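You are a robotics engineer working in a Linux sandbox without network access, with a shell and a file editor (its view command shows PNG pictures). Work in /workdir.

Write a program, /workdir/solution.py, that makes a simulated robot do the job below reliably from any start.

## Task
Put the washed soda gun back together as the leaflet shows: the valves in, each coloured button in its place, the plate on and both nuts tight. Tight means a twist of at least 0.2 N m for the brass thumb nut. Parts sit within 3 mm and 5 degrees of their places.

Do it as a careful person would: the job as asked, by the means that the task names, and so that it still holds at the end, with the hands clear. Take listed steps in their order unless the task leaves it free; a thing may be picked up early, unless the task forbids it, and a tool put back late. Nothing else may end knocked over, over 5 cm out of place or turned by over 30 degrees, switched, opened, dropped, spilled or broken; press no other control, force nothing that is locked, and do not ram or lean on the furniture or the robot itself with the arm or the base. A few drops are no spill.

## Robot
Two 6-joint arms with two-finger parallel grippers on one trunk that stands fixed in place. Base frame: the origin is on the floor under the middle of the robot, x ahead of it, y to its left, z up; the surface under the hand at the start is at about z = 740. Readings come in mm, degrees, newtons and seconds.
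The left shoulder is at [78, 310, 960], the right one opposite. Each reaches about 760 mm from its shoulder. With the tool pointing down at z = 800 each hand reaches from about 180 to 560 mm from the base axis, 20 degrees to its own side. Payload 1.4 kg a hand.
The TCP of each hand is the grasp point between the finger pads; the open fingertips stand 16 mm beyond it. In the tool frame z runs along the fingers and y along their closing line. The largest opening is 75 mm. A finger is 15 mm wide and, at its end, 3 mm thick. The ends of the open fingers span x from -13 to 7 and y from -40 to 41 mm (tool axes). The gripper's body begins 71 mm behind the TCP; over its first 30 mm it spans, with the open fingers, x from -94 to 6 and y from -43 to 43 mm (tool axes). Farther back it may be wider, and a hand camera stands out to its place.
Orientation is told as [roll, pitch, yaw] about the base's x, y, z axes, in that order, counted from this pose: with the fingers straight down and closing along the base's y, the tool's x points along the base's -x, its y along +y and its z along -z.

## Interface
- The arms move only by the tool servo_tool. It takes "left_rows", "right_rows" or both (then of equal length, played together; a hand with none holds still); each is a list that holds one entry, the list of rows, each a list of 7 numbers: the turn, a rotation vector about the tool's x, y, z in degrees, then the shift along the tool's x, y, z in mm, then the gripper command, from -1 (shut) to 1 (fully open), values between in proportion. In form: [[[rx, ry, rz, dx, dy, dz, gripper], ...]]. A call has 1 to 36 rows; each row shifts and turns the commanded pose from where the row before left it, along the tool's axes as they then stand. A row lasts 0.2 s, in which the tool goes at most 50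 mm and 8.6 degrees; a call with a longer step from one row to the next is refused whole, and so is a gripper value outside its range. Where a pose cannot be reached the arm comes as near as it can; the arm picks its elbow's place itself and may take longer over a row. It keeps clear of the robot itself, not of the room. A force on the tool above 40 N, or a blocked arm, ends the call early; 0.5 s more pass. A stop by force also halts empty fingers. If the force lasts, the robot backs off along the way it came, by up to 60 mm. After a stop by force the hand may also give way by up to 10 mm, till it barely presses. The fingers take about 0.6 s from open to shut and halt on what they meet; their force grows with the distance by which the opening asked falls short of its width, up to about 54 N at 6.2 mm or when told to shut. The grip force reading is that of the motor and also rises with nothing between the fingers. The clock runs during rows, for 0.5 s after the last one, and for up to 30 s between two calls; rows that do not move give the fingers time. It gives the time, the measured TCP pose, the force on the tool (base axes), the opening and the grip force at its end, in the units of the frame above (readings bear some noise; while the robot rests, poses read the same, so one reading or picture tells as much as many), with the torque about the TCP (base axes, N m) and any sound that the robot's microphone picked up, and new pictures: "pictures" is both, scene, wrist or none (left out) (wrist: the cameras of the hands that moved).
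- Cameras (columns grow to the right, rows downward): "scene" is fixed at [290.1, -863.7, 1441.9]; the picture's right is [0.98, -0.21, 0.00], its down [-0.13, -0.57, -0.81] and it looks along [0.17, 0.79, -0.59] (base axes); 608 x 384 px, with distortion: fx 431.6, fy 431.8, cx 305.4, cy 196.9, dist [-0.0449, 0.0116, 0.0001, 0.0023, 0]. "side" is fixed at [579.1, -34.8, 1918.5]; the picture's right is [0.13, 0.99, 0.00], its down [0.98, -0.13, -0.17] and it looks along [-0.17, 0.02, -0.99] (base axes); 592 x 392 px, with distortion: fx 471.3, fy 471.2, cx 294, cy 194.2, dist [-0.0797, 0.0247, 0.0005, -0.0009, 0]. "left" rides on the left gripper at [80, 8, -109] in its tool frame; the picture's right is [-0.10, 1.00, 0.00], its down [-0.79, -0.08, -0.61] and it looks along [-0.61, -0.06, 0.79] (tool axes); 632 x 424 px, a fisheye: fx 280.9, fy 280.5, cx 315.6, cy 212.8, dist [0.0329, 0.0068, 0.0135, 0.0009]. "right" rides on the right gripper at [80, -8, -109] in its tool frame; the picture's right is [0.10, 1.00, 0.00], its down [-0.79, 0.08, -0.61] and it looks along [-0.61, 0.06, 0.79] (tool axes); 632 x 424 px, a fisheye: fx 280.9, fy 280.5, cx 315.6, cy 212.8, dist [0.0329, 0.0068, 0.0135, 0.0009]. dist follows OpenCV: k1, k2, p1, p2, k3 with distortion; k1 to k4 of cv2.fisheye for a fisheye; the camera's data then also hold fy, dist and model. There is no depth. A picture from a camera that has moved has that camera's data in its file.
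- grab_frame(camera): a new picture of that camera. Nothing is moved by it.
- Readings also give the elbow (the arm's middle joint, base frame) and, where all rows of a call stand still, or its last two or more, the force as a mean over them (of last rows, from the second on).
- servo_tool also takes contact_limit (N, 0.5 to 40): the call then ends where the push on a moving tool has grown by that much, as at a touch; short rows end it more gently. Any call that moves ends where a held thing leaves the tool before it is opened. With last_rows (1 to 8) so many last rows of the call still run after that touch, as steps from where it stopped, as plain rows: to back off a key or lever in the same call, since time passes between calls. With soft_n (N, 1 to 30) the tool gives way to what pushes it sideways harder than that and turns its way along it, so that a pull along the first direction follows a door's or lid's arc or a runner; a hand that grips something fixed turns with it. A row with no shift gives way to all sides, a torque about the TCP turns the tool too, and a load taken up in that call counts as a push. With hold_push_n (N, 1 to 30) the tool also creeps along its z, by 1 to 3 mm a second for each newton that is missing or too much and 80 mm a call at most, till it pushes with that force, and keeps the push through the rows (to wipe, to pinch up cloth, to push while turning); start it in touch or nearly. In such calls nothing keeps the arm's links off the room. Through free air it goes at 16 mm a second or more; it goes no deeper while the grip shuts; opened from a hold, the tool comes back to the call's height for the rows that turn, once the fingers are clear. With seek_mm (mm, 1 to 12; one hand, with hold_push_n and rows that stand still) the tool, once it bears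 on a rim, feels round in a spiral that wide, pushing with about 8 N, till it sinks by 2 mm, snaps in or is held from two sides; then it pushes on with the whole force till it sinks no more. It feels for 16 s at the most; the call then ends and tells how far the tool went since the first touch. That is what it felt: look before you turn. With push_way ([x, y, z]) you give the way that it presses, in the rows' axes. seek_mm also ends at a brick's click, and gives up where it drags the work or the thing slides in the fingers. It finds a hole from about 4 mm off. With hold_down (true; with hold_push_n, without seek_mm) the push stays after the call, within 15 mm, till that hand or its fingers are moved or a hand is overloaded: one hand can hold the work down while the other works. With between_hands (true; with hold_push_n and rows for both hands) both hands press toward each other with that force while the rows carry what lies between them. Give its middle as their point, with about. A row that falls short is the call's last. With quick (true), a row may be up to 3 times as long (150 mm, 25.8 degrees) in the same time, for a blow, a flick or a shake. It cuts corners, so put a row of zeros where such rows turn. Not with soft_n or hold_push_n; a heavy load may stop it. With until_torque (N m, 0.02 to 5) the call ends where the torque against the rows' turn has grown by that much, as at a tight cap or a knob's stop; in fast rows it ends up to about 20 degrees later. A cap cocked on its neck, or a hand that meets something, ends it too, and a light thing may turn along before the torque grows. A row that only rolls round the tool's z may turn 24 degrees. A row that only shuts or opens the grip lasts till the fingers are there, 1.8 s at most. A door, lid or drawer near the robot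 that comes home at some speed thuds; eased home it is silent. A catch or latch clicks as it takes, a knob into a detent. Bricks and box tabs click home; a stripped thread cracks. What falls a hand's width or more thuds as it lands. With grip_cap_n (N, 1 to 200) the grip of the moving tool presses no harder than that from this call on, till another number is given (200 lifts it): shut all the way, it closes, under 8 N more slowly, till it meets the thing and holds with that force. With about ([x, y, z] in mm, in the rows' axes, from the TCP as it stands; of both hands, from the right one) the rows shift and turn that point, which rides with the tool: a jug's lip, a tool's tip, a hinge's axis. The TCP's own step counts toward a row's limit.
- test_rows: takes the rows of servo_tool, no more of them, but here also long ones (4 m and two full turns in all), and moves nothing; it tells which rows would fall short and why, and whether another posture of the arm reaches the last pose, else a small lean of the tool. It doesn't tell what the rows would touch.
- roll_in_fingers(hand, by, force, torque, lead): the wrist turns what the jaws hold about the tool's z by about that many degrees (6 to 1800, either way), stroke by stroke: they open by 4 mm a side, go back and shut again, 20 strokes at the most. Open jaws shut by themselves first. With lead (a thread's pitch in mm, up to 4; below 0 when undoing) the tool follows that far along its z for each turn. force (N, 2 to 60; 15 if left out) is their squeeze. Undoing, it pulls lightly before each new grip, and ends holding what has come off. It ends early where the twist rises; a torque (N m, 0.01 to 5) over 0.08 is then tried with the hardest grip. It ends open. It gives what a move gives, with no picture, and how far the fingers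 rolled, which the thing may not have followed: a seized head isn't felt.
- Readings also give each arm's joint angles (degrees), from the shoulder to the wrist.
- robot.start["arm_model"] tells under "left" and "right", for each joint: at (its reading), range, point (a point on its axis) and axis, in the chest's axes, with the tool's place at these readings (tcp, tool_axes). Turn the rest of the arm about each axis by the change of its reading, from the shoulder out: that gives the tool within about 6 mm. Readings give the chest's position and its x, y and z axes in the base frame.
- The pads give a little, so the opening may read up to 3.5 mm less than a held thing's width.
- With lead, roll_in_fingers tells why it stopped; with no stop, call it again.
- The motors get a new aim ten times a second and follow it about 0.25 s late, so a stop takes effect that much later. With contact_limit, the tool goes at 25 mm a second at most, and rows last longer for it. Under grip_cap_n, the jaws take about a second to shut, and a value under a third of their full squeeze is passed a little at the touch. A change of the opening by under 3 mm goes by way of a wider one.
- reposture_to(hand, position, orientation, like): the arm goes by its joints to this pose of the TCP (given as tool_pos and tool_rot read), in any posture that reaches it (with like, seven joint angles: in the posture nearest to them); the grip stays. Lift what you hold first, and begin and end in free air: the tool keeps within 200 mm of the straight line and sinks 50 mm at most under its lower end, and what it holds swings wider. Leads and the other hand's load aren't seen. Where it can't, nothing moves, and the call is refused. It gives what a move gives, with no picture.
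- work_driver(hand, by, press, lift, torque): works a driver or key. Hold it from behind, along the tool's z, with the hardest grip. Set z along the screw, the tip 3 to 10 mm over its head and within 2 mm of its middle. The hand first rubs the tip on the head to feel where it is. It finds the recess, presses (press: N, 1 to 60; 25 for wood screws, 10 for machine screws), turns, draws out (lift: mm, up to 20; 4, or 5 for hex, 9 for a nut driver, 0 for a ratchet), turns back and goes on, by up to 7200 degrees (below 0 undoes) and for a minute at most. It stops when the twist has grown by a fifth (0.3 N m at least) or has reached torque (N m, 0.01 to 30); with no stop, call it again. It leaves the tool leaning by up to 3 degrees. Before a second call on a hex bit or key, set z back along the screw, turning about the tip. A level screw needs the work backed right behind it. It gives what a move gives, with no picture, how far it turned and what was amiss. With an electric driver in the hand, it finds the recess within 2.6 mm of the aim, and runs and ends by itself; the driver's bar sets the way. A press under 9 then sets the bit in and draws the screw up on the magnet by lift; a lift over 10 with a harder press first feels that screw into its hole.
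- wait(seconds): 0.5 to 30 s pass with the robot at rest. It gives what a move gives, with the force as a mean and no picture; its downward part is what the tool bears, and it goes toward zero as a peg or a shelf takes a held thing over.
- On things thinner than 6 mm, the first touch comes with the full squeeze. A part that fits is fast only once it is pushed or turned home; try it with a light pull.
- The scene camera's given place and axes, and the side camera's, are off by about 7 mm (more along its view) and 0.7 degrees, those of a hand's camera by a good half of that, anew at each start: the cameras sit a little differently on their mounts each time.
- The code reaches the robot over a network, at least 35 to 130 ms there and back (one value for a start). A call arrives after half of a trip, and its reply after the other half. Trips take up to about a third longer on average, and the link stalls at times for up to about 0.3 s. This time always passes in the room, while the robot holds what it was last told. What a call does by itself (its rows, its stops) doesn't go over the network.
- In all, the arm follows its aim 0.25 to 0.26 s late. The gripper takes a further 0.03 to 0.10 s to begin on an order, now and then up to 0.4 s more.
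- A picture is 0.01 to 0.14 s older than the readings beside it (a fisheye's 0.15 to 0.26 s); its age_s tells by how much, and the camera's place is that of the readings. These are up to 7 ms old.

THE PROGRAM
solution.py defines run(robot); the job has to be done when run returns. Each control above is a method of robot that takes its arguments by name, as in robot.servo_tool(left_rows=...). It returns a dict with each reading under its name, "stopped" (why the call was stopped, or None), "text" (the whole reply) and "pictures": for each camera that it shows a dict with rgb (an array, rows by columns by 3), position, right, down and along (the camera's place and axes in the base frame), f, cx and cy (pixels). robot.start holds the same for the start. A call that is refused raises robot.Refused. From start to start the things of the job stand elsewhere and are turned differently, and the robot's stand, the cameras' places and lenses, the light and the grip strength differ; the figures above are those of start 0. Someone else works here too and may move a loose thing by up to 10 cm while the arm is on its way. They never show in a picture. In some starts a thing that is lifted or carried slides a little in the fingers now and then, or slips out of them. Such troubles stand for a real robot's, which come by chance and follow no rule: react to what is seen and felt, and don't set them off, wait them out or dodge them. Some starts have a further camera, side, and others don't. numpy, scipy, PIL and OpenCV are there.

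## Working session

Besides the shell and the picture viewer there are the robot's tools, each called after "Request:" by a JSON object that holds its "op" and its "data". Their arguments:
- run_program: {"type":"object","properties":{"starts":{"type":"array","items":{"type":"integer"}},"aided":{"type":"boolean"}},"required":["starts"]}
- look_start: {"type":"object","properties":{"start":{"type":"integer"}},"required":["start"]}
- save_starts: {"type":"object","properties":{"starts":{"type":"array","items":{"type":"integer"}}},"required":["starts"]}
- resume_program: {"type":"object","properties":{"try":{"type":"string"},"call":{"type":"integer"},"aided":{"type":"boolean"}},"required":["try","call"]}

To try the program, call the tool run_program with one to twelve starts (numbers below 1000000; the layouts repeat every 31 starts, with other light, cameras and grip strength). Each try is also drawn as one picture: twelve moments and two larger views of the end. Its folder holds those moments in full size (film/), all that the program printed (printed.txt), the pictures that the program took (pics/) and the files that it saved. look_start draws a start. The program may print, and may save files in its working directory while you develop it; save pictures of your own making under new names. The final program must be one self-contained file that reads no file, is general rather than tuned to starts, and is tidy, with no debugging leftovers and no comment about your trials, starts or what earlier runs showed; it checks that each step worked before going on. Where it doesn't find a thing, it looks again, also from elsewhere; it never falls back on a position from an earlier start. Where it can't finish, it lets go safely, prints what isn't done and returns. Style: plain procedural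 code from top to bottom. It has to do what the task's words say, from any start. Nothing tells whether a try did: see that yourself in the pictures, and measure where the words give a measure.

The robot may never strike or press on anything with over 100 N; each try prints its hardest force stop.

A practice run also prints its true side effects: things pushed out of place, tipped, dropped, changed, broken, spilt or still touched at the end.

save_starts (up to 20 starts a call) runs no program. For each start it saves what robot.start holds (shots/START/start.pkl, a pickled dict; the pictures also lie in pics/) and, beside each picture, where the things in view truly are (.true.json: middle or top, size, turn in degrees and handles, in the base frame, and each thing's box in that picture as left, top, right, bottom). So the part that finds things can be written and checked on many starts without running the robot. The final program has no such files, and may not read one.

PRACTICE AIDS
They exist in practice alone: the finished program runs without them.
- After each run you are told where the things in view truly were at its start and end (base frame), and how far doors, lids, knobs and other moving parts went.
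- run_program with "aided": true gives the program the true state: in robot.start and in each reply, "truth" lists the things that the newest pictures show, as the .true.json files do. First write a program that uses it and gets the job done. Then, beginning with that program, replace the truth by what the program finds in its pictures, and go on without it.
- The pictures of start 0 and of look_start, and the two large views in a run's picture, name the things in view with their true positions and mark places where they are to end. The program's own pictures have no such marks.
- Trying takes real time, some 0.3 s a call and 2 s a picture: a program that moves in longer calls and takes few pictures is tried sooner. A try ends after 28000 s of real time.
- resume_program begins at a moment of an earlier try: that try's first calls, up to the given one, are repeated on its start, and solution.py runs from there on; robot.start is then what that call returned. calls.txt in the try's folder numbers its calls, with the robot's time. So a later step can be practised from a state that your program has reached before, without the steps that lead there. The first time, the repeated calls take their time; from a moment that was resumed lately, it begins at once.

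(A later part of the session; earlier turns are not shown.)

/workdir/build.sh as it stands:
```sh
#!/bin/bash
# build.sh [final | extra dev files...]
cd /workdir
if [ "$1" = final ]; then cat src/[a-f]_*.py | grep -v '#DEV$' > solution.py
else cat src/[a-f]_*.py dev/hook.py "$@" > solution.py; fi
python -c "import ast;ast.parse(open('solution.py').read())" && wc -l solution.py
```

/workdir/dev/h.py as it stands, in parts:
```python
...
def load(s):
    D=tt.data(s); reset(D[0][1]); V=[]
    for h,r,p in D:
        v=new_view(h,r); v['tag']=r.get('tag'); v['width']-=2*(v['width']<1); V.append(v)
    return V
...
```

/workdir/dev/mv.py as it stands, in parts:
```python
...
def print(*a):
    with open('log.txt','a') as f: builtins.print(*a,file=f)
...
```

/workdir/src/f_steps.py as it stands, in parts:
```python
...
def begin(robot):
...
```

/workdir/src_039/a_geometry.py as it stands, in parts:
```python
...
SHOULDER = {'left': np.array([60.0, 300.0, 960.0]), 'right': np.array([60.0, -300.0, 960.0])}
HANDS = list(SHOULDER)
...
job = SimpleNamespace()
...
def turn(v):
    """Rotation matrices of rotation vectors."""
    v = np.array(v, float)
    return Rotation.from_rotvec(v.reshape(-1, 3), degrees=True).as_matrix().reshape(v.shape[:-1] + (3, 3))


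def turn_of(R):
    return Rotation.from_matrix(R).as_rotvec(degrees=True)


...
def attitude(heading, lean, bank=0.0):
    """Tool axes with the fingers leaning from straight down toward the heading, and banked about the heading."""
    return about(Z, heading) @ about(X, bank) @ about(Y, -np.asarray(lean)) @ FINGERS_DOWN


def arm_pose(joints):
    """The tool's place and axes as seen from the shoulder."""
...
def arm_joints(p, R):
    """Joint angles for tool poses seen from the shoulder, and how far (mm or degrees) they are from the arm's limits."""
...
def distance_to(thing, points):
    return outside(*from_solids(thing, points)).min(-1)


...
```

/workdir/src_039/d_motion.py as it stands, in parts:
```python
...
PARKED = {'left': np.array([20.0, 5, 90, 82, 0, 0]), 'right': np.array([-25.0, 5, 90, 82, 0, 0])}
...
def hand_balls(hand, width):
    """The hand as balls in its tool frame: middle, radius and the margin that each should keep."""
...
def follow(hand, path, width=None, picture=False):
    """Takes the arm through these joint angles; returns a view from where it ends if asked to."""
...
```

Request:
{"op": "run_program", "data": {"starts": [213,214,215,216,217,218,219,220,221,222,223,224]}}

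```text
start 213: the program ran to its end; ended at 1415 s after 701 calls; force stops 0; side effects: none; picture: runs/039_start213/film.png
truly, at the start (base frame, mm): soda gun body middle [599.0, -76.0, 805.0], turned 86.0 degrees; gun valve middle [638.0, 87.0, 745.0], turned 72.0 degrees; blue gun button middle [356.0, -354.0, 758.0], turned 150.0 degrees; gun valve middle [418.0, -35.0, 763.0], turned 105.0 degrees; brown gun button middle [497.0, -147.0, 758.0], turned -153.0 degrees; gun valve middle [437.0, -202.0, 763.0], turned 159.0 degrees; yellow gun button middle [376.0, -308.0, 758.0], turned 1.0 degrees; gun valve middle [446.0, -105.0, 763.0], turned -31.0 degrees; green gun button middle [380.0, -136.0, 758.0], turned -176.0 degrees; gun valve middle [608.0, 215.0, 763.0], turned -122.0 degrees; red gun button middle [375.0, -407.0, 758.0], turned 48.0 degrees; gun valve middle [453.0, -36.0, 763.0], turned -165.0 degrees; orange gun button middle [540.0, -390.0, 758.0], turned 127.0 degrees; button plate middle [400.0, 55.0, 761.0], turned -90.0 degrees; brass thumb nut middle [324.0, -234.0, 761.0], turned -70.0 degrees; brass thumb nut middle [405.0, -97.0, 761.0], turned 158.0 degrees
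truly, at the end (base frame, mm): soda gun body middle [477.0, -133.0, 805.0], turned 49.0 degrees; gun valve middle [488.0, -142.0, 834.0], turned -80.0 degrees; blue gun button middle [430.0, -166.0, 847.0], turned 177.0 degrees; gun valve middle [468.0, -123.0, 834.0], turned 83.0 degrees; brown gun button middle [449.0, -145.0, 847.0], turned -160.0 degrees; gun valve middle [448.0, -145.0, 834.0], turned 154.0 degrees; yellow gun button middle [467.0, -124.0, 847.0], turned 24.0 degrees; gun valve middle [430.0, -166.0, 834.0], turned -46.0 degrees; green gun button middle [452.0, -184.0, 847.0], turned -139.0 degrees; gun valve middle [470.0, -163.0, 834.0], turned -174.0 degrees; red gun button middle [470.0, -163.0, 847.0], turned 73.0 degrees; gun valve middle [452.0, -184.0, 834.0], turned -178.0 degrees; orange gun button middle [488.0, -142.0, 847.0], turned 146.0 degrees; button plate middle [459.0, -154.0, 844.0], turned -130.0 degrees; brass thumb nut middle [421.0, -197.0, 857.0], turned -101.0 degrees; brass thumb nut middle [498.0, -110.0, 857.0], turned -167.0 degrees
nut 1 holds against a twist of 0.49 N m
nut 2 holds against a twist of 0.43 N m
done

start 214: the program ran to its end; ended at 1346 s after 633 calls; force stops 0; side effects: none; picture: runs/039_start214/film.png
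truly, at the start (base frame, mm): soda gun body middle [485.0, 3.0, 805.0], turned -90.0 degrees; gun valve middle [428.0, 201.0, 763.0], turned -100.0 degrees; blue gun button middle [372.0, 43.0, 758.0], turned 95.0 degrees; gun valve middle [599.0, -40.0, 753.0], turned -157.0 degrees; brown gun button middle [552.0, -350.0, 748.0], turned 2.0 degrees; gun valve middle [595.0, 307.0, 753.0], turned -89.0 degrees; yellow gun button middle [387.0, -136.0, 758.0], turned 98.0 degrees; gun valve middle [503.0, 355.0, 745.0], turned -172.0 degrees; green gun button middle [272.0, -103.0, 758.0], turned -109.0 degrees; gun valve middle [404.0, 354.0, 753.0], turned -87.0 degrees; red gun button middle [600.0, 35.0, 748.0], turned 134.0 degrees; gun valve middle [396.0, 257.0, 763.0], turned 153.0 degrees; orange gun button middle [552.0, -295.0, 758.0], turned 90.0 degrees; button plate middle [350.0, 155.0, 761.0], turned -90.0 degrees; brass thumb nut middle [555.0, -135.0, 761.0], turned 85.0 degrees; brass thumb nut middle [474.0, -338.0, 751.0], turned -175.0 degrees
truly, at the end (base frame, mm): soda gun body middle [420.0, -41.0, 805.0], turned -108.0 degrees; gun valve middle [432.0, -46.0, 834.0], turned -128.0 degrees; blue gun button middle [450.0, 8.0, 847.0], turned 75.0 degrees; gun valve middle [415.0, -11.0, 834.0], turned -152.0 degrees; brown gun button middle [441.0, -19.0, 847.0], turned 55.0 degrees; gun valve middle [423.0, 17.0, 834.0], turned -132.0 degrees; yellow gun button middle [433.0, -46.0, 847.0], turned 121.0 degrees; gun valve middle [406.0, -37.0, 834.0], turned -117.0 degrees; green gun button middle [423.0, 16.0, 847.0], turned -94.0 degrees; gun valve middle [441.0, -19.0, 834.0], turned -134.0 degrees; red gun button middle [415.0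, -10.0, 847.0], turned 149.0 degrees; gun valve middle [450.0, 8.0, 834.0], turned 120.0 degrees; orange gun button middle [406.0, -37.0, 847.0], turned 144.0 degrees; button plate middle [428.0, -15.0, 844.0], turned -108.0 degrees; brass thumb nut middle [410.0, -70.0, 857.0], turned 76.0 degrees; brass thumb nut middle [446.0, 41.0, 857.0], turned 142.0 degrees
brown button: a button is not where it was
nut 1 holds against a twist of 0.44 N m
nut 2 holds against a twist of 0.42 N m
done

start 215: the program ran to its end; ended at 1454 s after 724 calls; force stops 0; side effects: none; picture: runs/039_start215/film.png
truly, at the start (base frame, mm): soda gun body middle [547.0, -172.0, 804.0], turned 122.0 degrees; gun valve middle [299.0, 397.0, 763.0], turned 44.0 degrees; blue gun button middle [357.0, 156.0, 758.0], turned 97.0 degrees; gun valve middle [393.0, 44.0, 763.0], turned -176.0 degrees; brown gun button middle [554.0, 215.0, 748.0], turned 52.0 degrees; gun valve middle [410.0, 198.0, 763.0], turned 142.0 degrees; yellow gun button middle [483.0, 93.0, 758.0], turned -97.0 degrees; gun valve middle [422.0, 154.0, 763.0], turned 118.0 degrees; green gun button middle [656.0, 61.0, 758.0], turned 4.0 degrees; gun valve middle [243.0, 98.0, 763.0], turned -78.0 degrees; red gun button middle [386.0, -7.0, 758.0], turned 0.0 degrees; gun valve middle [388.0, 129.0, 763.0], turned 40.0 degrees; orange gun button middle [433.0, 113.0, 758.0], turned -28.0 degrees; button plate middle [279.0, 145.0, 761.0], turned -45.0 degrees; brass thumb nut middle [637.0, 220.0, 751.0], turned 163.0 degrees; brass thumb nut middle [438.0, 15.0, 761.0], turned -39.0 degrees
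truly, at the end (base frame, mm): soda gun body middle [416.0, -10.0, 805.0], turned 155.0 degrees; gun valve middle [460.0, -46.0, 834.0], turned -69.0 degrees; blue gun button middle [460.0, -46.0, 847.0], turned 90.0 degrees; brown gun button middle [434.0, -34.0, 847.0], turned 18.0 degrees; yellow gun button middle [409.0, -22.0, 847.0], turned -116.0 degrees; green gun button middle [472.0, -21.0, 847.0], turned 6.0 degrees; red gun button middle [447.0, -8.0, 847.0], turned 9.0 degrees; orange gun button middle [421.0, 3.0, 847.0], turned -36.0 degrees; button plate middle [440.0, -21.0, 844.0], turned -25.0 degrees; brass thumb nut middle [388.0, 3.0, 857.0], turned 105.0 degrees; brass thumb nut middle [493.0, -46.0, 857.0], turned -121.0 degrees; blue parts board middle [435.0, 89.0, 754.0], turned -45.0 degrees
looking the table over: the nut has left the fingers
nut 1 holds against a twist of 0.41 N m
nut 2 holds against a twist of 0.44 N m
done

start 216: the program ran to its end; ended at 2074 s after 950 calls; force stops 0; side effects: none; picture: runs/039_start216/film.png
truly, at the start (base frame, mm): soda gun body middle [573.0, -36.0, 804.0], turned 167.0 degrees; gun valve middle [594.0, 318.0, 763.0], turned 136.0 degrees; blue gun button middle [429.0, -226.0, 758.0], turned -138.0 degrees; gun valve middle [409.0, 14.0, 763.0], turned 135.0 degrees; brown gun button middle [309.0, -131.0, 748.0], turned 167.0 degrees; gun valve middle [444.0, 292.0, 763.0], turned 92.0 degrees; yellow gun button middle [352.0, -229.0, 758.0], turned 112.0 degrees; gun valve middle [513.0, 88.0, 763.0], turned -125.0 degrees; green gun button middle [322.0, -85.0, 758.0], turned 10.0 degrees; gun valve middle [450.0, 73.0, 763.0], turned 142.0 degrees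; red gun button middle [487.0, -142.0, 758.0], turned -9.0 degrees; gun valve middle [516.0, 325.0, 763.0], turned -87.0 degrees; orange gun button middle [385.0, -42.0, 758.0], turned -35.0 degrees; button plate middle [400.0, 155.0, 761.0], turned -90.0 degrees; brass thumb nut middle [632.0, 84.0, 751.0], turned -103.0 degrees; brass thumb nut middle [528.0, -279.0, 761.0], turned -6.0 degrees
truly, at the end (base frame, mm): soda gun body middle [458.0, -138.0, 805.0], turned -158.0 degrees; gun valve middle [451.0, -125.0, 834.0], turned 70.0 degrees; blue gun button middle [514.0, -131.0, 847.0], turned -143.0 degrees; gun valve middle [514.0, -130.0, 834.0], turned 96.0 degrees; brown gun button middle [488.0, -140.0, 847.0], turned 170.0 degrees; gun valve middle [488.0, -140.0, 834.0], turned 38.0 degrees; yellow gun button middle [463.0, -151.0, 847.0], turned 114.0 degrees; gun valve middle [477.0, -115.0, 834.0], turned -142.0 degrees; green gun button middle [503.0, -104.0, 847.0], turned -1.0 degrees; gun valve middle [462.0, -151.0, 834.0], turned 113.0 degrees; red gun button middle [478.0, -115.0, 847.0], turned -16.0 degrees; gun valve middle [503.0, -104.0, 834.0], turned -139.0 degrees; orange gun button middle [452.0, -125.0, 847.0], turned 155.0 degrees; button plate middle [482.0, -128.0, 844.0], turned -158.0 degrees; brass thumb nut middle [429.0, -150.0, 857.0], turned 180.0 degrees; brass thumb nut middle [537.0, -106.0, 857.0], turned -14.0 degrees
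looking the table over: the fingers did not shut on the thing as they should
orange button: the button sits badly in the fingers
orange button: the button sits badly in the fingers
orange button: the button sits badly in the fingers
orange button: a button is not where it was
nut 1 holds against a twist of 0.44 N m
nut 2 holds against a twist of 0.44 N m
done

start 217: the program ran to its end; ended at 1680 s after 771 calls; force stops 0; side effects: none; picture: runs/039_start217/film.png
truly, at the start (base frame, mm): soda gun body middle [488.0, 63.0, 805.0], turned -90.0 degrees; gun valve middle [257.0, 177.0, 753.0], turned 56.0 degrees; blue gun button middle [401.0, 66.0, 758.0], turned 94.0 degrees; gun valve middle [578.0, 234.0, 753.0], turned -150.0 degrees; brown gun button middle [314.0, -205.0, 758.0], turned 45.0 degrees; gun valve middle [555.0, 91.0, 763.0], turned -11.0 degrees; yellow gun button middle [557.0, -229.0, 758.0], turned 128.0 degrees; gun valve middle [573.0, 410.0, 745.0], turned -5.0 degrees; green gun button middle [300.0, -24.0, 758.0], turned 55.0 degrees; gun valve middle [363.0, 10.0, 763.0], turned 171.0 degrees; red gun button middle [284.0, -67.0, 758.0], turned 156.0 degrees; gun valve middle [559.0, 185.0, 763.0], turned 4.0 degrees; orange gun button middle [492.0, -308.0, 748.0], turned 2.0 degrees; button plate middle [353.0, 216.0, 761.0], turned -90.0 degrees; brass thumb nut middle [444.0, 219.0, 761.0], turned -23.0 degrees; brass thumb nut middle [373.0, -156.0, 761.0], turned -133.0 degrees
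truly, at the end (base frame, mm): soda gun body middle [428.0, 55.0, 805.0], turned -98.0 degrees; blue gun button middle [449.0, 108.0, 847.0], turned 112.0 degrees; brown gun button middle [445.0, 81.0, 847.0], turned 96.0 degrees; yellow gun button middle [442.0, 53.0, 847.0], turned 161.0 degrees; gun valve middle [413.0, 56.0, 834.0], turned 157.0 degrees; green gun button middle [422.0, 112.0, 847.0], turned 74.0 degrees; red gun button middle [418.0, 85.0, 847.0], turned 165.0 degrees; orange gun button middle [414.0, 56.0, 847.0], turned 65.0 degrees; button plate middle [431.0, 83.0, 844.0], turned -98.0 degrees; brass thumb nut middle [423.0, 25.0, 857.0], turned 5.0 degrees; brass thumb nut middle [440.0, 139.0, 857.0], turned -127.0 degrees; blue parts board middle [422.0, 65.0, 754.0], turned -90.0 degrees; door lever middle [39.0, 722.0, 1021.0], turned to -0.0 degrees (shut 0.0, open 40.0)
truly, parts that move: door lever turns from 0 (shut) to 40 (open) degrees: -0 at the start, -0 to -0 on the way, -0 at the end
nut 1 holds against a twist of 0.47 N m
nut 2 holds against a twist of 0.44 N m
done

start 218: the program ran to its end; ended at 1365 s after 654 calls; force stops 0; side effects: none; picture: runs/039_start218/film.png
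truly, at the start (base frame, mm): soda gun body middle [543.0, 17.0, 805.0], turned 100.0 degrees; gun valve middle [520.0, 324.0, 763.0], turned -108.0 degrees; blue gun button middle [499.0, -187.0, 758.0], turned 159.0 degrees; gun valve middle [651.0, -5.0, 753.0], turned -20.0 degrees; brown gun button middle [638.0, 106.0, 748.0], turned -146.0 degrees; gun valve middle [326.0, 105.0, 763.0], turned -18.0 degrees; yellow gun button middle [411.0, -10.0, 758.0], turned -50.0 degrees; gun valve middle [338.0, 19.0, 763.0], turned 62.0 degrees; green gun button middle [542.0, -358.0, 748.0], turned 169.0 degrees; gun valve middle [590.0, 339.0, 753.0], turned -106.0 degrees; red gun button middle [457.0, -189.0, 758.0], turned -5.0 degrees; gun valve middle [349.0, -88.0, 763.0], turned 12.0 degrees; orange gun button middle [356.0, 58.0, 758.0], turned 158.0 degrees; button plate middle [400.0, 155.0, 761.0], turned -90.0 degrees; brass thumb nut middle [420.0, -384.0, 751.0], turned 112.0 degrees; brass thumb nut middle [482.0, -395.0, 751.0], turned -179.0 degrees
truly, at the end (base frame, mm): soda gun body middle [484.0, -5.0, 805.0], turned 71.0 degrees; gun valve middle [479.0, -61.0, 834.0], turned -151.0 degrees; blue gun button middle [453.0, -53.0, 847.0], turned 174.0 degrees; gun valve middle [498.0, -8.0, 834.0], turned -28.0 degrees; brown gun button middle [462.0, -26.0, 847.0], turned -160.0 degrees; gun valve middle [453.0, -52.0, 834.0], turned -48.0 degrees; yellow gun button middle [472.0, 0.0, 847.0], turned -60.0 degrees; gun valve middle [472.0, 0.0, 834.0], turned 58.0 degrees; green gun button middle [480.0, -61.0, 847.0], turned -156.0 degrees; gun valve middle [489.0, -35.0, 834.0], turned -157.0 degrees; red gun button middle [489.0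, -35.0, 847.0], turned 16.0 degrees; gun valve middle [463.0, -26.0, 834.0], turned -3.0 degrees; orange gun button middle [498.0, -9.0, 847.0], turned 136.0 degrees; button plate middle [475.0, -31.0, 844.0], turned -109.0 degrees; brass thumb nut middle [457.0, -86.0, 857.0], turned 127.0 degrees; brass thumb nut middle [494.0, 24.0, 857.0], turned -158.0 degrees
nut 1 holds against a twist of 0.50 N m
nut 2 holds against a twist of 0.53 N m
done

start 219: the program ran to its end; ended at 1669 s after 777 calls; force stops 0; side effects: none; picture: runs/039_start219/film.png
truly, at the start (base frame, mm): soda gun body middle [535.0, 153.0, 805.0], turned -90.0 degrees; gun valve middle [604.0, 162.0, 763.0], turned -45.0 degrees; blue gun button middle [353.0, -13.0, 758.0], turned 165.0 degrees; gun valve middle [602.0, 124.0, 763.0], turned 0.0 degrees; brown gun button middle [420.0, -147.0, 758.0], turned 87.0 degrees; gun valve middle [482.0, 475.0, 763.0], turned -152.0 degrees; yellow gun button middle [465.0, -125.0, 758.0], turned 119.0 degrees; gun valve middle [591.0, 459.0, 763.0], turned 111.0 degrees; green gun button middle [569.0, -172.0, 758.0], turned 158.0 degrees; gun valve middle [321.0, 137.0, 763.0], turned 87.0 degrees; red gun button middle [542.0, -217.0, 748.0], turned -35.0 degrees; gun valve middle [634.0, 383.0, 753.0], turned 2.0 degrees; orange gun button middle [454.0, 87.0, 758.0], turned 79.0 degrees; button plate middle [400.0, 305.0, 761.0], turned -90.0 degrees; brass thumb nut middle [356.0, -64.0, 761.0], turned 163.0 degrees; brass thumb nut middle [455.0, 164.0, 761.0], turned 67.0 degrees
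truly, at the end (base frame, mm): soda gun body middle [413.0, 10.0, 805.0], turned -112.0 degrees; blue gun button middle [447.0, 56.0, 847.0], turned 174.0 degrees; brown gun button middle [436.0, 30.0, 847.0], turned 81.0 degrees; gun valve middle [436.0, 30.0, 834.0], turned 160.0 degrees; yellow gun button middle [425.0, 5.0, 847.0], turned 132.0 degrees; gun valve middle [426.0, 5.0, 834.0], turned 53.0 degrees; green gun button middle [421.0, 67.0, 847.0], turned -168.0 degrees; gun valve middle [447.0, 56.0, 834.0], turned 86.0 degrees; red gun button middle [410.0, 41.0, 847.0], turned 47.0 degrees; gun valve middle [400.0, 15.0, 834.0], turned -40.0 degrees; orange gun button middle [399.0, 15.0, 847.0], turned -86.0 degrees; button plate middle [423.0, 36.0, 844.0], turned 68.0 degrees; brass thumb nut middle [401.0, -19.0, 857.0], turned 128.0 degrees; brass thumb nut middle [445.0, 89.0, 857.0], turned 11.0 degrees; blue parts board middle [469.0, 154.0, 754.0], turned -90.0 degrees
orange button: the fingers did not shut on the thing as they should
nut 1 holds against a twist of 0.45 N m
nut 2 holds against a twist of 0.52 N m
done

start 220: the program ran to its end; ended at 2022 s after 944 calls; force stops 0; side effects: none; picture: runs/039_start220/film.png
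truly, at the start (base frame, mm): soda gun body middle [585.0, 53.0, 805.0], turned -90.0 degrees; gun valve middle [658.0, 397.0, 753.0], turned 82.0 degrees; blue gun button middle [596.0, -327.0, 748.0], turned 78.0 degrees; gun valve middle [405.0, 112.0, 763.0], turned 16.0 degrees; brown gun button middle [411.0, -54.0, 758.0], turned 137.0 degrees; gun valve middle [694.0, 98.0, 753.0], turned -158.0 degrees; yellow gun button middle [371.0, 37.0, 758.0], turned -174.0 degrees; gun valve middle [481.0, 47.0, 763.0], turned 97.0 degrees; green gun button middle [434.0, -165.0, 758.0], turned -39.0 degrees; gun valve middle [515.0, 138.0, 763.0], turned -122.0 degrees; red gun button middle [335.0, -162.0, 748.0], turned -75.0 degrees; gun valve middle [534.0, 212.0, 763.0], turned 91.0 degrees; orange gun button middle [619.0, -302.0, 749.0], turned -4.0 degrees; button plate middle [450.0, 205.0, 761.0], turned -90.0 degrees; brass thumb nut middle [542.0, -335.0, 751.0], turned -83.0 degrees; brass thumb nut middle [481.0, -161.0, 761.0], turned -69.0 degrees
truly, at the end (base frame, mm): soda gun body middle [447.0, 35.0, 805.0], turned -133.0 degrees; blue gun button middle [494.0, 66.0, 847.0], turned 97.0 degrees; brown gun button middle [475.0, 46.0, 847.0], turned 144.0 degrees; yellow gun button middle [455.0, 25.0, 847.0], turned -177.0 degrees; green gun button middle [473.0, 85.0, 847.0], turned -16.0 degrees; red gun button middle [454.0, 65.0, 847.0], turned -123.0 degrees; orange gun button middle [435.0, 44.0, 847.0], turned -72.0 degrees; button plate middle [465.0, 55.0, 844.0], turned 47.0 degrees; brass thumb nut middle [505.0, 97.0, 857.0], turned -90.0 degrees; brass thumb nut middle [426.0, 13.0, 857.0], turned 91.0 degrees; door lever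 middle [139.0, 722.0, 1021.0], turned to -0.0 degrees (shut 0.0, open 40.0)
truly, parts that move: door lever turns from 0 (shut) to 40 (open) degrees: -0 at the start, -0 to -0 on the way, -0 at the end
nut 1: stopped in row 7 (right hand): the held thing left the tool; the commanded pose is now the measured one
nut 1: the fingers did not shut on the thing as they should
nut 1 holds against a twist of 0.49 N m
nut 2 holds against a twist of 0.53 N m
done

start 221: the program ran to its end; ended at 1573 s after 763 calls; force stops 0; side effects: none; picture: runs/039_start221/film.png
truly, at the start (base frame, mm): soda gun body middle [585.0, 3.0, 805.0], turned -90.0 degrees; gun valve middle [531.0, 313.0, 763.0], turned -58.0 degrees; blue gun button middle [430.0, -154.0, 758.0], turned 66.0 degrees; gun valve middle [515.0, -15.0, 763.0], turned 41.0 degrees; brown gun button middle [371.0, -108.0, 758.0], turned -62.0 degrees; gun valve middle [517.0, 232.0, 763.0], turned 155.0 degrees; yellow gun button middle [531.0, -345.0, 748.0], turned 148.0 degrees; gun valve middle [630.0, 173.0, 763.0], turned -80.0 degrees; green gun button middle [580.0, -346.0, 748.0], turned 13.0 degrees; gun valve middle [529.0, 362.0, 753.0], turned -175.0 degrees; red gun button middle [707.0, -93.0, 748.0], turned -157.0 degrees; gun valve middle [505.0, 140.0, 763.0], turned -114.0 degrees; orange gun button middle [455.0, -212.0, 758.0], turned -107.0 degrees; button plate middle [450.0, 155.0, 761.0], turned -90.0 degrees; brass thumb nut middle [384.0, -21.0, 761.0], turned -18.0 degrees; brass thumb nut middle [353.0, -169.0, 751.0], turned 121.0 degrees
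truly, at the end (base frame, mm): soda gun body middle [409.0, -26.0, 804.0], turned -145.0 degrees; blue gun button middle [460.0, -5.0, 847.0], turned 75.0 degrees; brown gun button middle [438.0, -21.0, 847.0], turned -55.0 degrees; yellow gun button middle [416.0, -38.0, 846.0], turned 171.0 degrees; green gun button middle [444.0, 17.0, 847.0], turned 47.0 degrees; gun valve middle [422.0, 1.0, 833.0], turned 139.0 degrees; red gun button middle [422.0, 1.0, 846.0], turned 113.0 degrees; gun valve middle [445.0, 17.0, 834.0], turned -136.0 degrees; orange gun button middle [399.0, -15.0, 846.0], turned -88.0 degrees; button plate middle [430.0, -10.0, 843.0], turned 35.0 degrees; brass thumb nut middle [478.0, 23.0, 857.0], turned -48.0 degrees; brass thumb nut middle [383.0, -44.0, 856.0], turned 109.0 degrees; door lever middle [139.0, 672.0, 1021.0], turned to -0.0 degrees (shut 0.0, open 40.0)
truly, parts that move: door lever turns from 0 (shut) to 40 (open) degrees: -0 at the start, -0 to -0 on the way, -0 at the end
red button: a button has not stayed as it was set down
nut 1 holds against a twist of 0.40 N m
nut 2 holds against a twist of 0.41 N m
done

start 222: the program ran to its end; ended at 1468 s after 695 calls; force stops 0; side effects: none; picture: runs/039_start222/film.png
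truly, at the start (base frame, mm): soda gun body middle [525.0, -32.0, 805.0], turned -89.0 degrees; gun valve middle [600.0, 131.0, 763.0], turned 44.0 degrees; blue gun button middle [402.0, -319.0, 758.0], turned 153.0 degrees; gun valve middle [543.0, 128.0, 763.0], turned -151.0 degrees; brown gun button middle [626.0, 41.0, 749.0], turned -102.0 degrees; gun valve middle [326.0, 31.0, 763.0], turned -126.0 degrees; yellow gun button middle [544.0, -353.0, 758.0], turned -71.0 degrees; gun valve middle [405.0, -4.0, 763.0], turned -51.0 degrees; green gun button middle [340.0, -257.0, 758.0], turned 120.0 degrees; gun valve middle [530.0, 280.0, 763.0], turned -69.0 degrees; red gun button middle [345.0, -312.0, 758.0], turned 50.0 degrees; gun valve middle [595.0, 160.0, 763.0], turned -97.0 degrees; orange gun button middle [366.0, -15.0, 758.0], turned 4.0 degrees; button plate middle [389.0, 119.0, 761.0], turned -89.0 degrees; brass thumb nut middle [418.0, -389.0, 751.0], turned 76.0 degrees; brass thumb nut middle [330.0, -128.0, 761.0], turned 104.0 degrees
truly, at the end (base frame, mm): soda gun body middle [437.0, -95.0, 805.0], turned -122.0 degrees; blue gun button middle [479.0, -56.0, 847.0], turned -179.0 degrees; brown gun button middle [464.0, -80.0, 847.0], turned -139.0 degrees; yellow gun button middle [449.0, -103.0, 847.0], turned -38.0 degrees; green gun button middle [456.0, -41.0, 847.0], turned 160.0 degrees; red gun button middle [440.0, -64.0, 847.0], turned 94.0 degrees; orange gun button middle [424.0, -88.0, 847.0], turned -16.0 degrees; button plate middle [451.0, -72.0, 844.0], turned -123.0 degrees; brass thumb nut middle [421.0, -121.0, 857.0], turned 82.0 degrees; brass thumb nut middle [483.0, -22.0, 857.0], turned 105.0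 degrees; door lever middle [89.0, 622.0, 1021.0], turned to -0.0 degrees (shut 0.0, open 40.0)
truly, parts that move: door lever turns from 0 (shut) to 40 (open) degrees: -0 at the start, -0 to -0 on the way, -0 at the end
brown button: the fingers did not shut on the thing as they should
nut 1 holds against a twist of 0.61 N m
nut 2 holds against a twist of 0.56 N m
done

start 223: the program ran to its end; ended at 1320 s after 657 calls; force stops 0; side effects: none; picture: runs/039_start223/film.png
truly, at the start (base frame, mm): soda gun body middle [590.0, -19.0, 804.0], turned -174.0 degrees; gun valve middle [637.0, 344.0, 753.0], turned 95.0 degrees; blue gun button middle [554.0, -348.0, 748.0], turned -142.0 degrees; gun valve middle [509.0, 228.0, 763.0], turned 56.0 degrees; brown gun button middle [576.0, -127.0, 758.0], turned 10.0 degrees; gun valve middle [629.0, 311.0, 763.0], turned 115.0 degrees; yellow gun button middle [416.0, -118.0, 758.0], turned 130.0 degrees; gun valve middle [612.0, 99.0, 763.0], turned -152.0 degrees; green gun button middle [542.0, -188.0, 758.0], turned -35.0 degrees; gun valve middle [683.0, 254.0, 753.0], turned -90.0 degrees; red gun button middle [387.0, -222.0, 758.0], turned 109.0 degrees; gun valve middle [390.0, 253.0, 763.0], turned 164.0 degrees; orange gun button middle [504.0, -132.0, 758.0], turned 115.0 degrees; button plate middle [443.0, 157.0, 761.0], turned -90.0 degrees; brass thumb nut middle [454.0, -232.0, 761.0], turned -132.0 degrees; brass thumb nut middle [387.0, -72.0, 761.0], turned -98.0 degrees
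truly, at the end (base frame, mm): soda gun body middle [409.0, -25.0, 804.0], turned 176.0 degrees; blue gun button middle [462.0, -43.0, 847.0], turned -99.0 degrees; gun valve middle [435.0, -41.0, 833.0], turned 12.0 degrees; brown gun button middle [434.0, -41.0, 846.0], turned 14.0 degrees; yellow gun button middle [407.0, -39.0, 846.0], turned 153.0 degrees; green gun button middle [464.0, -15.0, 847.0], turned -11.0 degrees; red gun button middle [437.0, -12.0, 846.0], turned 130.0 degrees; gun valve middle [463.0, -43.0, 834.0], turned 130.0 degrees; orange gun button middle [408.0, -11.0, 846.0], turned 132.0 degrees; button plate middle [435.0, -26.0, 843.0], turned -4.0 degrees; brass thumb nut middle [494.0, -31.0, 857.0], turned -144.0 degrees; brass thumb nut middle [378.0, -23.0, 856.0], turned -8.0 degrees; door lever middle [139.0, 672.0, 1021.0], turned to -0.0 degrees (shut 0.0, open 40.0)
truly, parts that move: door lever turns from 0 (shut) to 40 (open) degrees: -0 at the start, -0 to -0 on the way, -0 at the end
looking the table over: a nut is not where it was
nut 1 holds against a twist of 0.43 N m
nut 2 holds against a twist of 0.42 N m
done

start 224: the program ran to its end; ended at 1273 s after 653 calls; force stops 0; side effects: none; picture: runs/039_start224/film.png
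truly, at the start (base frame, mm): soda gun body middle [602.0, 35.0, 803.0], turned 5.0 degrees; blue gun button middle [437.0, -266.0, 758.0], turned -54.0 degrees; gun valve middle [370.0, 270.0, 763.0], turned 164.0 degrees; brown gun button middle [522.0, -74.0, 758.0], turned -49.0 degrees; gun valve middle [497.0, 160.0, 763.0], turned -138.0 degrees; yellow gun button middle [322.0, -249.0, 758.0], turned -138.0 degrees; gun valve middle [450.0, 249.0, 763.0], turned 76.0 degrees; green gun button middle [406.0, -101.0, 758.0], turned 60.0 degrees; gun valve middle [370.0, 50.0, 763.0], turned -81.0 degrees; red gun button middle [443.0, -225.0, 758.0], turned -43.0 degrees; gun valve middle [495.0, 121.0, 763.0], turned 125.0 degrees; orange gun button middle [323.0, -163.0, 758.0], turned -84.0 degrees; button plate middle [389.0, 156.0, 761.0], turned -91.0 degrees; brass thumb nut middle [635.0, -70.0, 751.0], turned 120.0 degrees; brass thumb nut middle [396.0, -215.0, 761.0], turned -66.0 degrees; door lever middle [89.0, 672.0, 1021.0], turned to -0.0 degrees (shut 0.0, open 40.0)
truly, at the end (base frame, mm): soda gun body middle [433.0, 43.0, 805.0], turned -7.0 degrees; blue gun button middle [380.0, 64.0, 847.0], turned -20.0 degrees; brown gun button middle [408.0, 61.0, 847.0], turned -35.0 degrees; yellow gun button middle [436.0, 57.0, 847.0], turned -128.0 degrees; green gun button middle [377.0, 36.0, 847.0], turned 78.0 degrees; red gun button middle [405.0, 33.0, 847.0], turned -11.0 degrees; orange gun button middle [432.0, 30.0, 847.0], turned -75.0 degrees; button plate middle [406.0, 47.0, 844.0], turned -7.0 degrees; brass thumb nut middle [464.0, 40.0, 857.0], turned 114.0 degrees; brass thumb nut middle [349.0, 54.0, 857.0], turned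 -54.0 degrees; door lever middle [89.0, 672.0, 1021.0], turned to -0.0 degrees (shut 0.0, open 40.0)
truly, parts that move: door lever turns from 0 (shut) to 40 (open) degrees: -0 at the start, -0 to -0 on the way, -0 at the end
nut 1 holds against a twist of 0.52 N m
nut 2 holds against a twist of 0.44 N m
done
```

View /workdir/runs/039_start224/film.png

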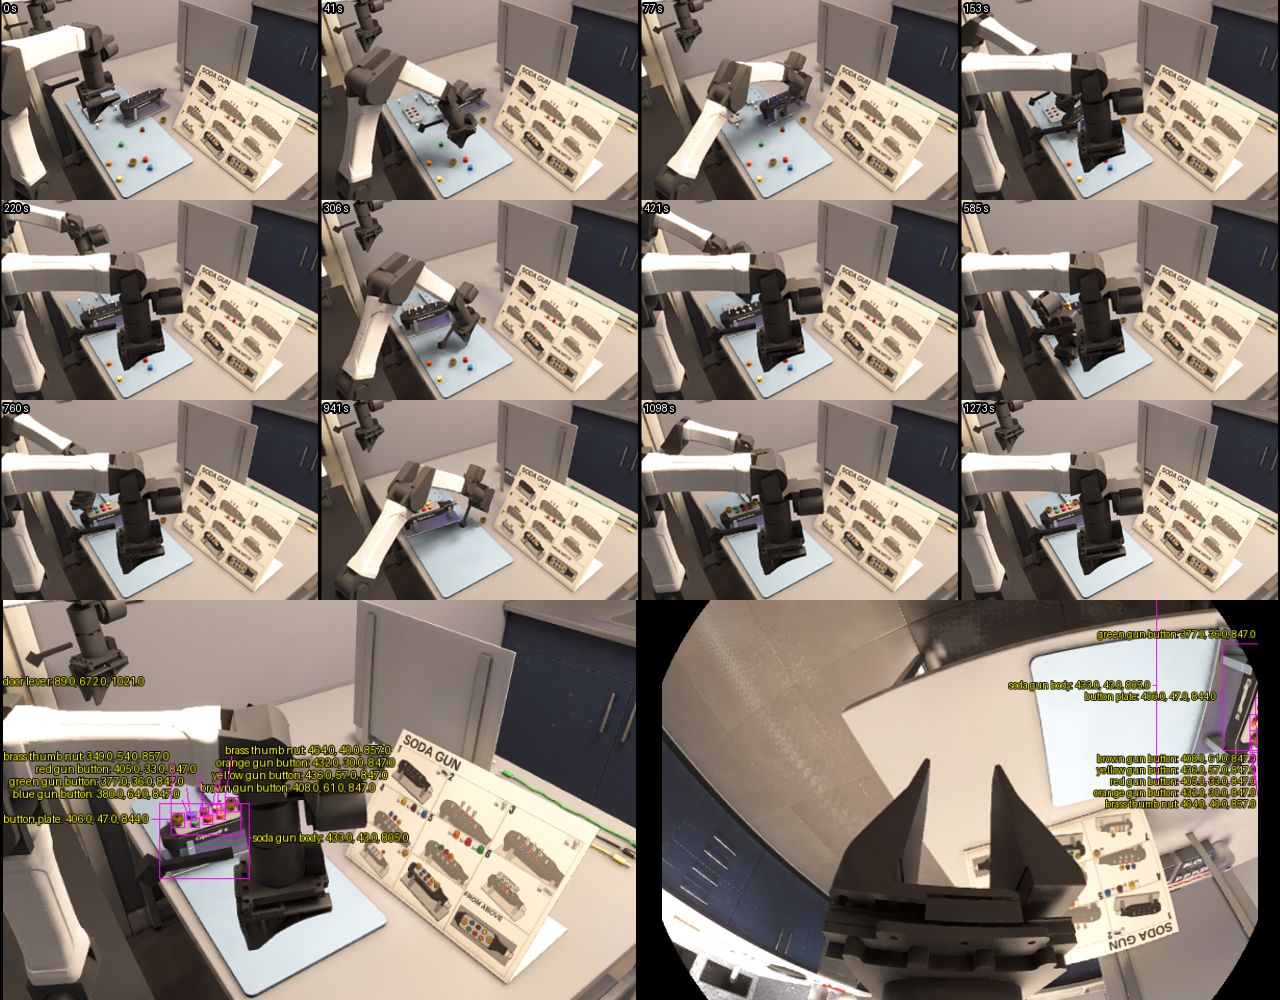

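```bash
cd /workdir; ls runs/039_start224 runs/039_start224/film; ls runs/039_start224/pics | wc -l; ls runs/039_start224/pics | tail -5; head -c 1500 runs/039_start224/calls.txt; df -h /workdir | tail -1
```

```text
runs/039_start224:
calls.txt
film
film.png
pics
printed.txt
solution.py

runs/039_start224/film:
00_0s.png
01_41s.png
02_77s.png
03_153s.png
04_220s.png
05_306s.png
06_421s.png
07_585s.png
08_760s.png
09_941s.png
10_1098s.png
11_1273s.png
340
544_right.png
546_right.json
546_right.png
548_left.json
548_left.png
1 0.8 s reposture_to
2 1.5 s reposture_to
3 2.7 s servo_tool
4 4.6 s servo_tool
5 6.2 s servo_tool
6 8.0 s servo_tool
7 10.3 s servo_tool
8 12.1 s servo_tool
9 14.5 s servo_tool
10 17.7 s servo_tool
11 19.5 s servo_tool
12 21.9 s servo_tool
13 23.8 s servo_tool
14 26.1 s servo_tool
15 34.9 s servo_tool
16 37.5 s servo_tool
17 40.8 s servo_tool
18 43.7 s servo_tool
19 47.7 s servo_tool
20 52.1 s servo_tool
21 54.1 s servo_tool
22 57.7 s servo_tool
23 59.9 s servo_tool
24 62.6 s servo_tool
25 66.0 s servo_tool
26 69.1 s servo_tool
27 71.6 s servo_tool
28 76.7 s servo_tool
29 81.0 s servo_tool
30 83.8 s servo_tool
31 103.3 s servo_tool
32 108.4 s servo_tool
33 110.9 s servo_tool
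34 112.0 s servo_tool
35 112.9 s servo_tool
36 114.0 s servo_tool
37 116.0 s servo_tool
38 119.5 s servo_tool
39 121.8 s servo_tool
40 124.8 s servo_tool
41 125.7 s servo_tool
42 127.7 s servo_tool
43 131.2 s servo_tool
44 135.7 s servo_tool
45 138.1 s servo_tool
46 139.3 s servo_tool
47 140.4 s servo_tool
48 142.0 s servo_tool
49 143.6 s servo_tool
50 145.1 s servo_tool
51 146.7 s servo_tool
52 148.7 s servo_tool
53 151.0 s servo_tool
54 153.0 s servo_tool
55 155.3 s servo_tool
56 157.3 s servo_tool
57 158.8 s servo_tool
58 161.0 s servo_tool
59 161.9 s servo_tool
60 163.5 s servo_tool
61 165.3 s servo_tool
62 167.4 s servo_tool
63 171.1 s servo_tool
64 175.6 s servo_tool
65 181.5 s servo_tool
66 184.7 s servo_tool
67 189.9 s servo_tool
68 194.2 s servo_tool
69 196.6 s servo_tool
70 197.8 s servo_tool
7/dev/vda        252G  6.2G   75G   8% /
```

```bash
cd /workdir; cat > dev/v1.py <<'EOF'
import numpy as np, cv2, glob, json
# gun x,y,yaw ; blue brown yellow green red orange ; plate x,y,yaw ; nuts
D={213:((477,-133,49),[(430,-166),(449,-145),(467,-124),(452,-184),(470,-163),(488,-142)],(459,-154,-130),[(421,-197),(498,-110)]),
214:((420,-41,-108),[(450,8),(441,-19),(433,-46),(423,16),(415,-10),(406,-37)],(428,-15,-108),[(410,-70),(446,41)]),
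215:((416,-10,155),[(460,-46),(434,-34),(409,-22),(472,-21),(447,-8),(421,3)],(440,-21,-25),[(388,3),(493,-46)]),
216:((458,-138,-158),[(514,-131),(488,-140),(463,-151),(503,-104),(478,-115),(452,-125)],(482,-128,-158),[(429,-150),(537,-106)]),
217:((428,55,-98),[(449,108),(445,81),(442,53),(422,112),(418,85),(414,56)],(431,83,-98),[(423,25),(440,139)]),
218:((484,-5,71),[(453,-53),(462,-26),(472,0),(480,-61),(489,-35),(498,-9)],(475,-31,-109),[(457,-86),(494,24)]),
219:((413,10,-112),[(447,56),(436,30),(425,5),(421,67),(410,41),(399,15)],(423,36,68),[(401,-19),(445,89)]),
220:((447,35,-133),[(494,66),(475,46),(455,25),(473,85),(454,65),(435,44)],(465,55,47),[(505,97),(426,13)]),
221:((409,-26,-145),[(460,-5),(438,-21),(416,-38),(444,17),(422,1),(399,-15)],(430,-10,35),[(478,23),(383,-44)]),
222:((437,-95,-122),[(479,-56),(464,-80),(449,-103),(456,-41),(440,-64),(424,-88)],(451,-72,-123),[(421,-121),(483,-22)]),
223:((409,-25,176),[(462,-43),(434,-41),(407,-39),(464,-15),(437,-12),(408,-11)],(435,-26,-4),[(494,-31),(378,-23)]),
224:((433,43,-7),[(380,64),(408,61),(436,57),(377,36),(405,33),(432,30)],(406,47,-7),[(464,40),(349,54)])}
P=np.array([complex(x,y) for y in (14,-14) for x in (-28,0,28)])
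for s,(g,B,pl,N) in D.items():
    w=np.exp(1j*np.radians(g[2])); c=complex(*g[:2])-27*w
    loc=lambda q:(complex(*q[:2])-c)/w
    print(s,'buttons off max %.1f'%max(abs(loc(b)-p) for b,p in zip(B,P)),'plate off %.1f'%abs(loc(pl)),'yaw',(pl[2]-g[2]+90)%180-90,'nuts %.1f'%max(min(abs(loc(n)-58),abs(loc(n)+58)) for n in N))
tiles=[]
for s in D:
    g=D[s][0]; pick=None
    for f in sorted(glob.glob('runs/039_start%d/pics/*.png'%s)):
        if not f.endswith(('left.png','right.png')): continue
        im=cv2.imread(f).astype(float); r=im[150:260,270:370]
        blue=((r[...,0]>1.7*r[...,2]+15)&(r[...,0]>1.25*r[...,1])).sum()
        j=json.load(open(f[:-3]+'json')); p=np.array(j['position'])
        if blue>150 and 940<p[2]<1060 and np.hypot(p[0]-g[0],p[1]-g[1])<170 and int(f.split('/')[-1][:3])>100: pick=f; break
    print(s,pick)
    t=cv2.imread(pick)[60:330,130:500].copy() if pick else np.zeros((270,370,3),np.uint8)
    cv2.putText(t,str(s),(5,20),0,.7,(0,255,255),2); tiles.append(t)
cv2.imwrite('v/valves039.png',np.vstack([np.hstack(tiles[i:i+4]) for i in (0,4,8)]))
EOF
python dev/v1.py
```

```text
213 buttons off max 0.9 plate off 0.7 yaw 1 nuts 0.8
214 buttons off max 1.1 plate off 0.5 yaw 0 nuts 1.2
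215 buttons off max 0.9 plate off 0.6 yaw 0 nuts 0.1
216 buttons off max 0.9 plate off 1.0 yaw 0 nuts 0.5
217 buttons off max 1.4 plate off 1.5 yaw 0 nuts 1.0
218 buttons off max 1.0 plate off 0.5 yaw 0 nuts 0.9
219 buttons off max 1.3 plate off 1.0 yaw 0 nuts 0.5
220 buttons off max 1.6 plate off 0.5 yaw 0 nuts 0.7
221 buttons off max 2.3 plate off 1.2 yaw 0 nuts 0.7
222 buttons off max 1.7 plate off 0.3 yaw -1 nuts 1.3
223 buttons off max 1.0 plate off 1.3 yaw 0 nuts 0.2
224 buttons off max 1.1 plate off 0.7 yaw 0 nuts 0.8
213 runs/039_start213/pics/306_right.png
214 runs/039_start214/pics/220_left.png
215 runs/039_start215/pics/279_right.png
216 runs/039_start216/pics/355_right.png
217 runs/039_start217/pics/371_right.png
218 runs/039_start218/pics/227_right.png
219 runs/039_start219/pics/352_left.png
220 runs/039_start220/pics/293_right.png
221 runs/039_start221/pics/309_right.png
222 runs/039_start222/pics/218_right.png
223 runs/039_start223/pics/244_right.png
224 runs/039_start224/pics/231_right.png
```

View /workdir/v/valves039.png

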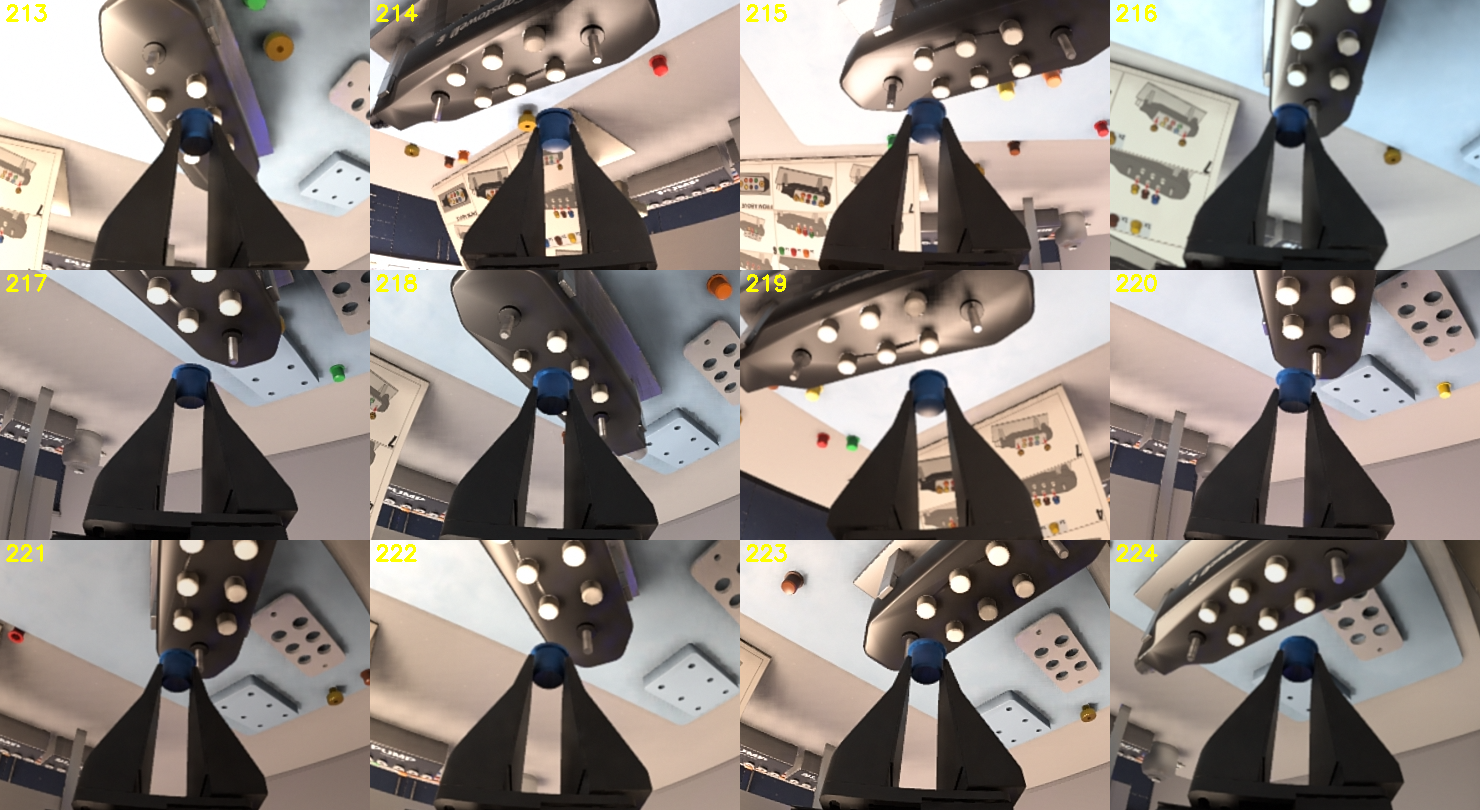

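```bash
cd /workdir; python - <<'EOF'
import cv2,numpy as np
F=['217/pics/371_right','220/pics/293_right','221/pics/309_right','222/pics/218_right']
T=[]
for f in F:
    t=cv2.imread('runs/039_start%s.png'%f)[:270,130:500].copy(); cv2.putText(t,f[:3],(5,260),0,.7,(0,255,255),2); T.append(t)
cv2.imwrite('v/valves039b.png',np.hstack(T))
EOF
```

```text
(no output)
```

View /workdir/v/valves039b.png

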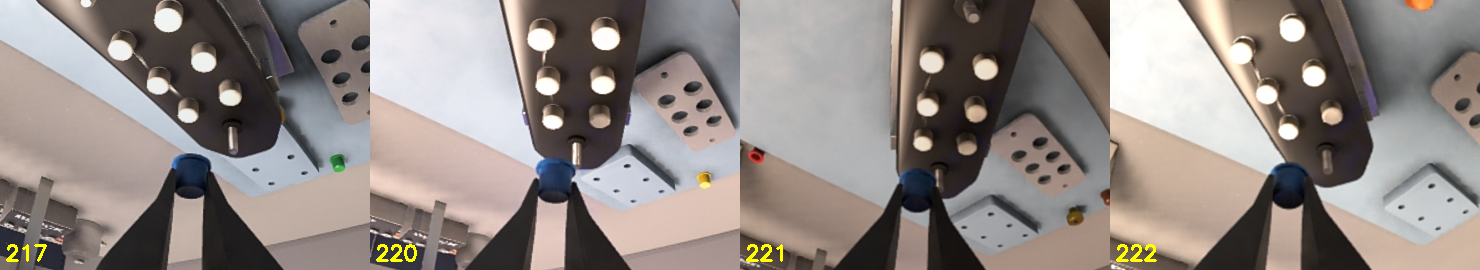

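```bash
cd /workdir; cat > dev/x40.py <<'EOF'


def run(robot):
    begin(robot)
    out = []
    key = round(float(robot.start['left_tool_pos'][0]) * 10)
    rng = np.random.default_rng(key)
    for hand in HANDS:
        follow(hand, [PARKED[hand]], 29)
    t0 = _time.time()
    while len(out) < 330 and _time.time() - t0 < 200:
        hand = HANDS[rng.integers(2)]
        heading, lean = rng.uniform(-180, 180), rng.uniform(-35, 50)
        R = attitude(heading, lean)
        p = np.array([rng.uniform(165, 225), rng.uniform(-200, 200), rng.uniform(758, 800)])
        joints, room = arm_joints(p - SHOULDER[hand], R)
        if room < 6 or arm_joints(p + 60 * Z + 70 * X - SHOULDER[hand], R)[1] < 4:
            continue
        balls = hand_balls(hand, 29)
        gap = (distance_to(job.stand, p + balls[:, :3] @ R.T) - balls[:, 3]).min()
        if not -25 < gap < 25:
            continue
        at, axes = arm_pose(job.command[hand])
        rows = []
        mid = arm_joints(p + 60 * Z + 70 * X - SHOULDER[hand], R)[0]
        for q, Q in [arm_pose(j) for j in np.linspace(job.command[hand], mid, 4)[1:]] + [(p - SHOULDER[hand], R)]:
            spin, shift = turn_of(axes.T @ Q).round(2), ((q - at) @ axes).round(1)
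            at, axes = at + axes @ shift, axes @ turn(spin)
            rows.append([*spin.tolist(), *shift.tolist(), 29 / 37.5 - 1])
        try:
            text = robot.test_rows(**{hand + '_rows': [rows]})['text']
        except robot.Refused as e:
            text = 'REFUSED ' + str(e)
        out.append((hand, p, heading, lean, gap, text))
        _pickle.dump(out, open('tests.pkl', 'wb'))
    print(len(out), _time.time() - t0)
EOF
./build.sh dev/x40.py
```

```text
2172 solution.py
```

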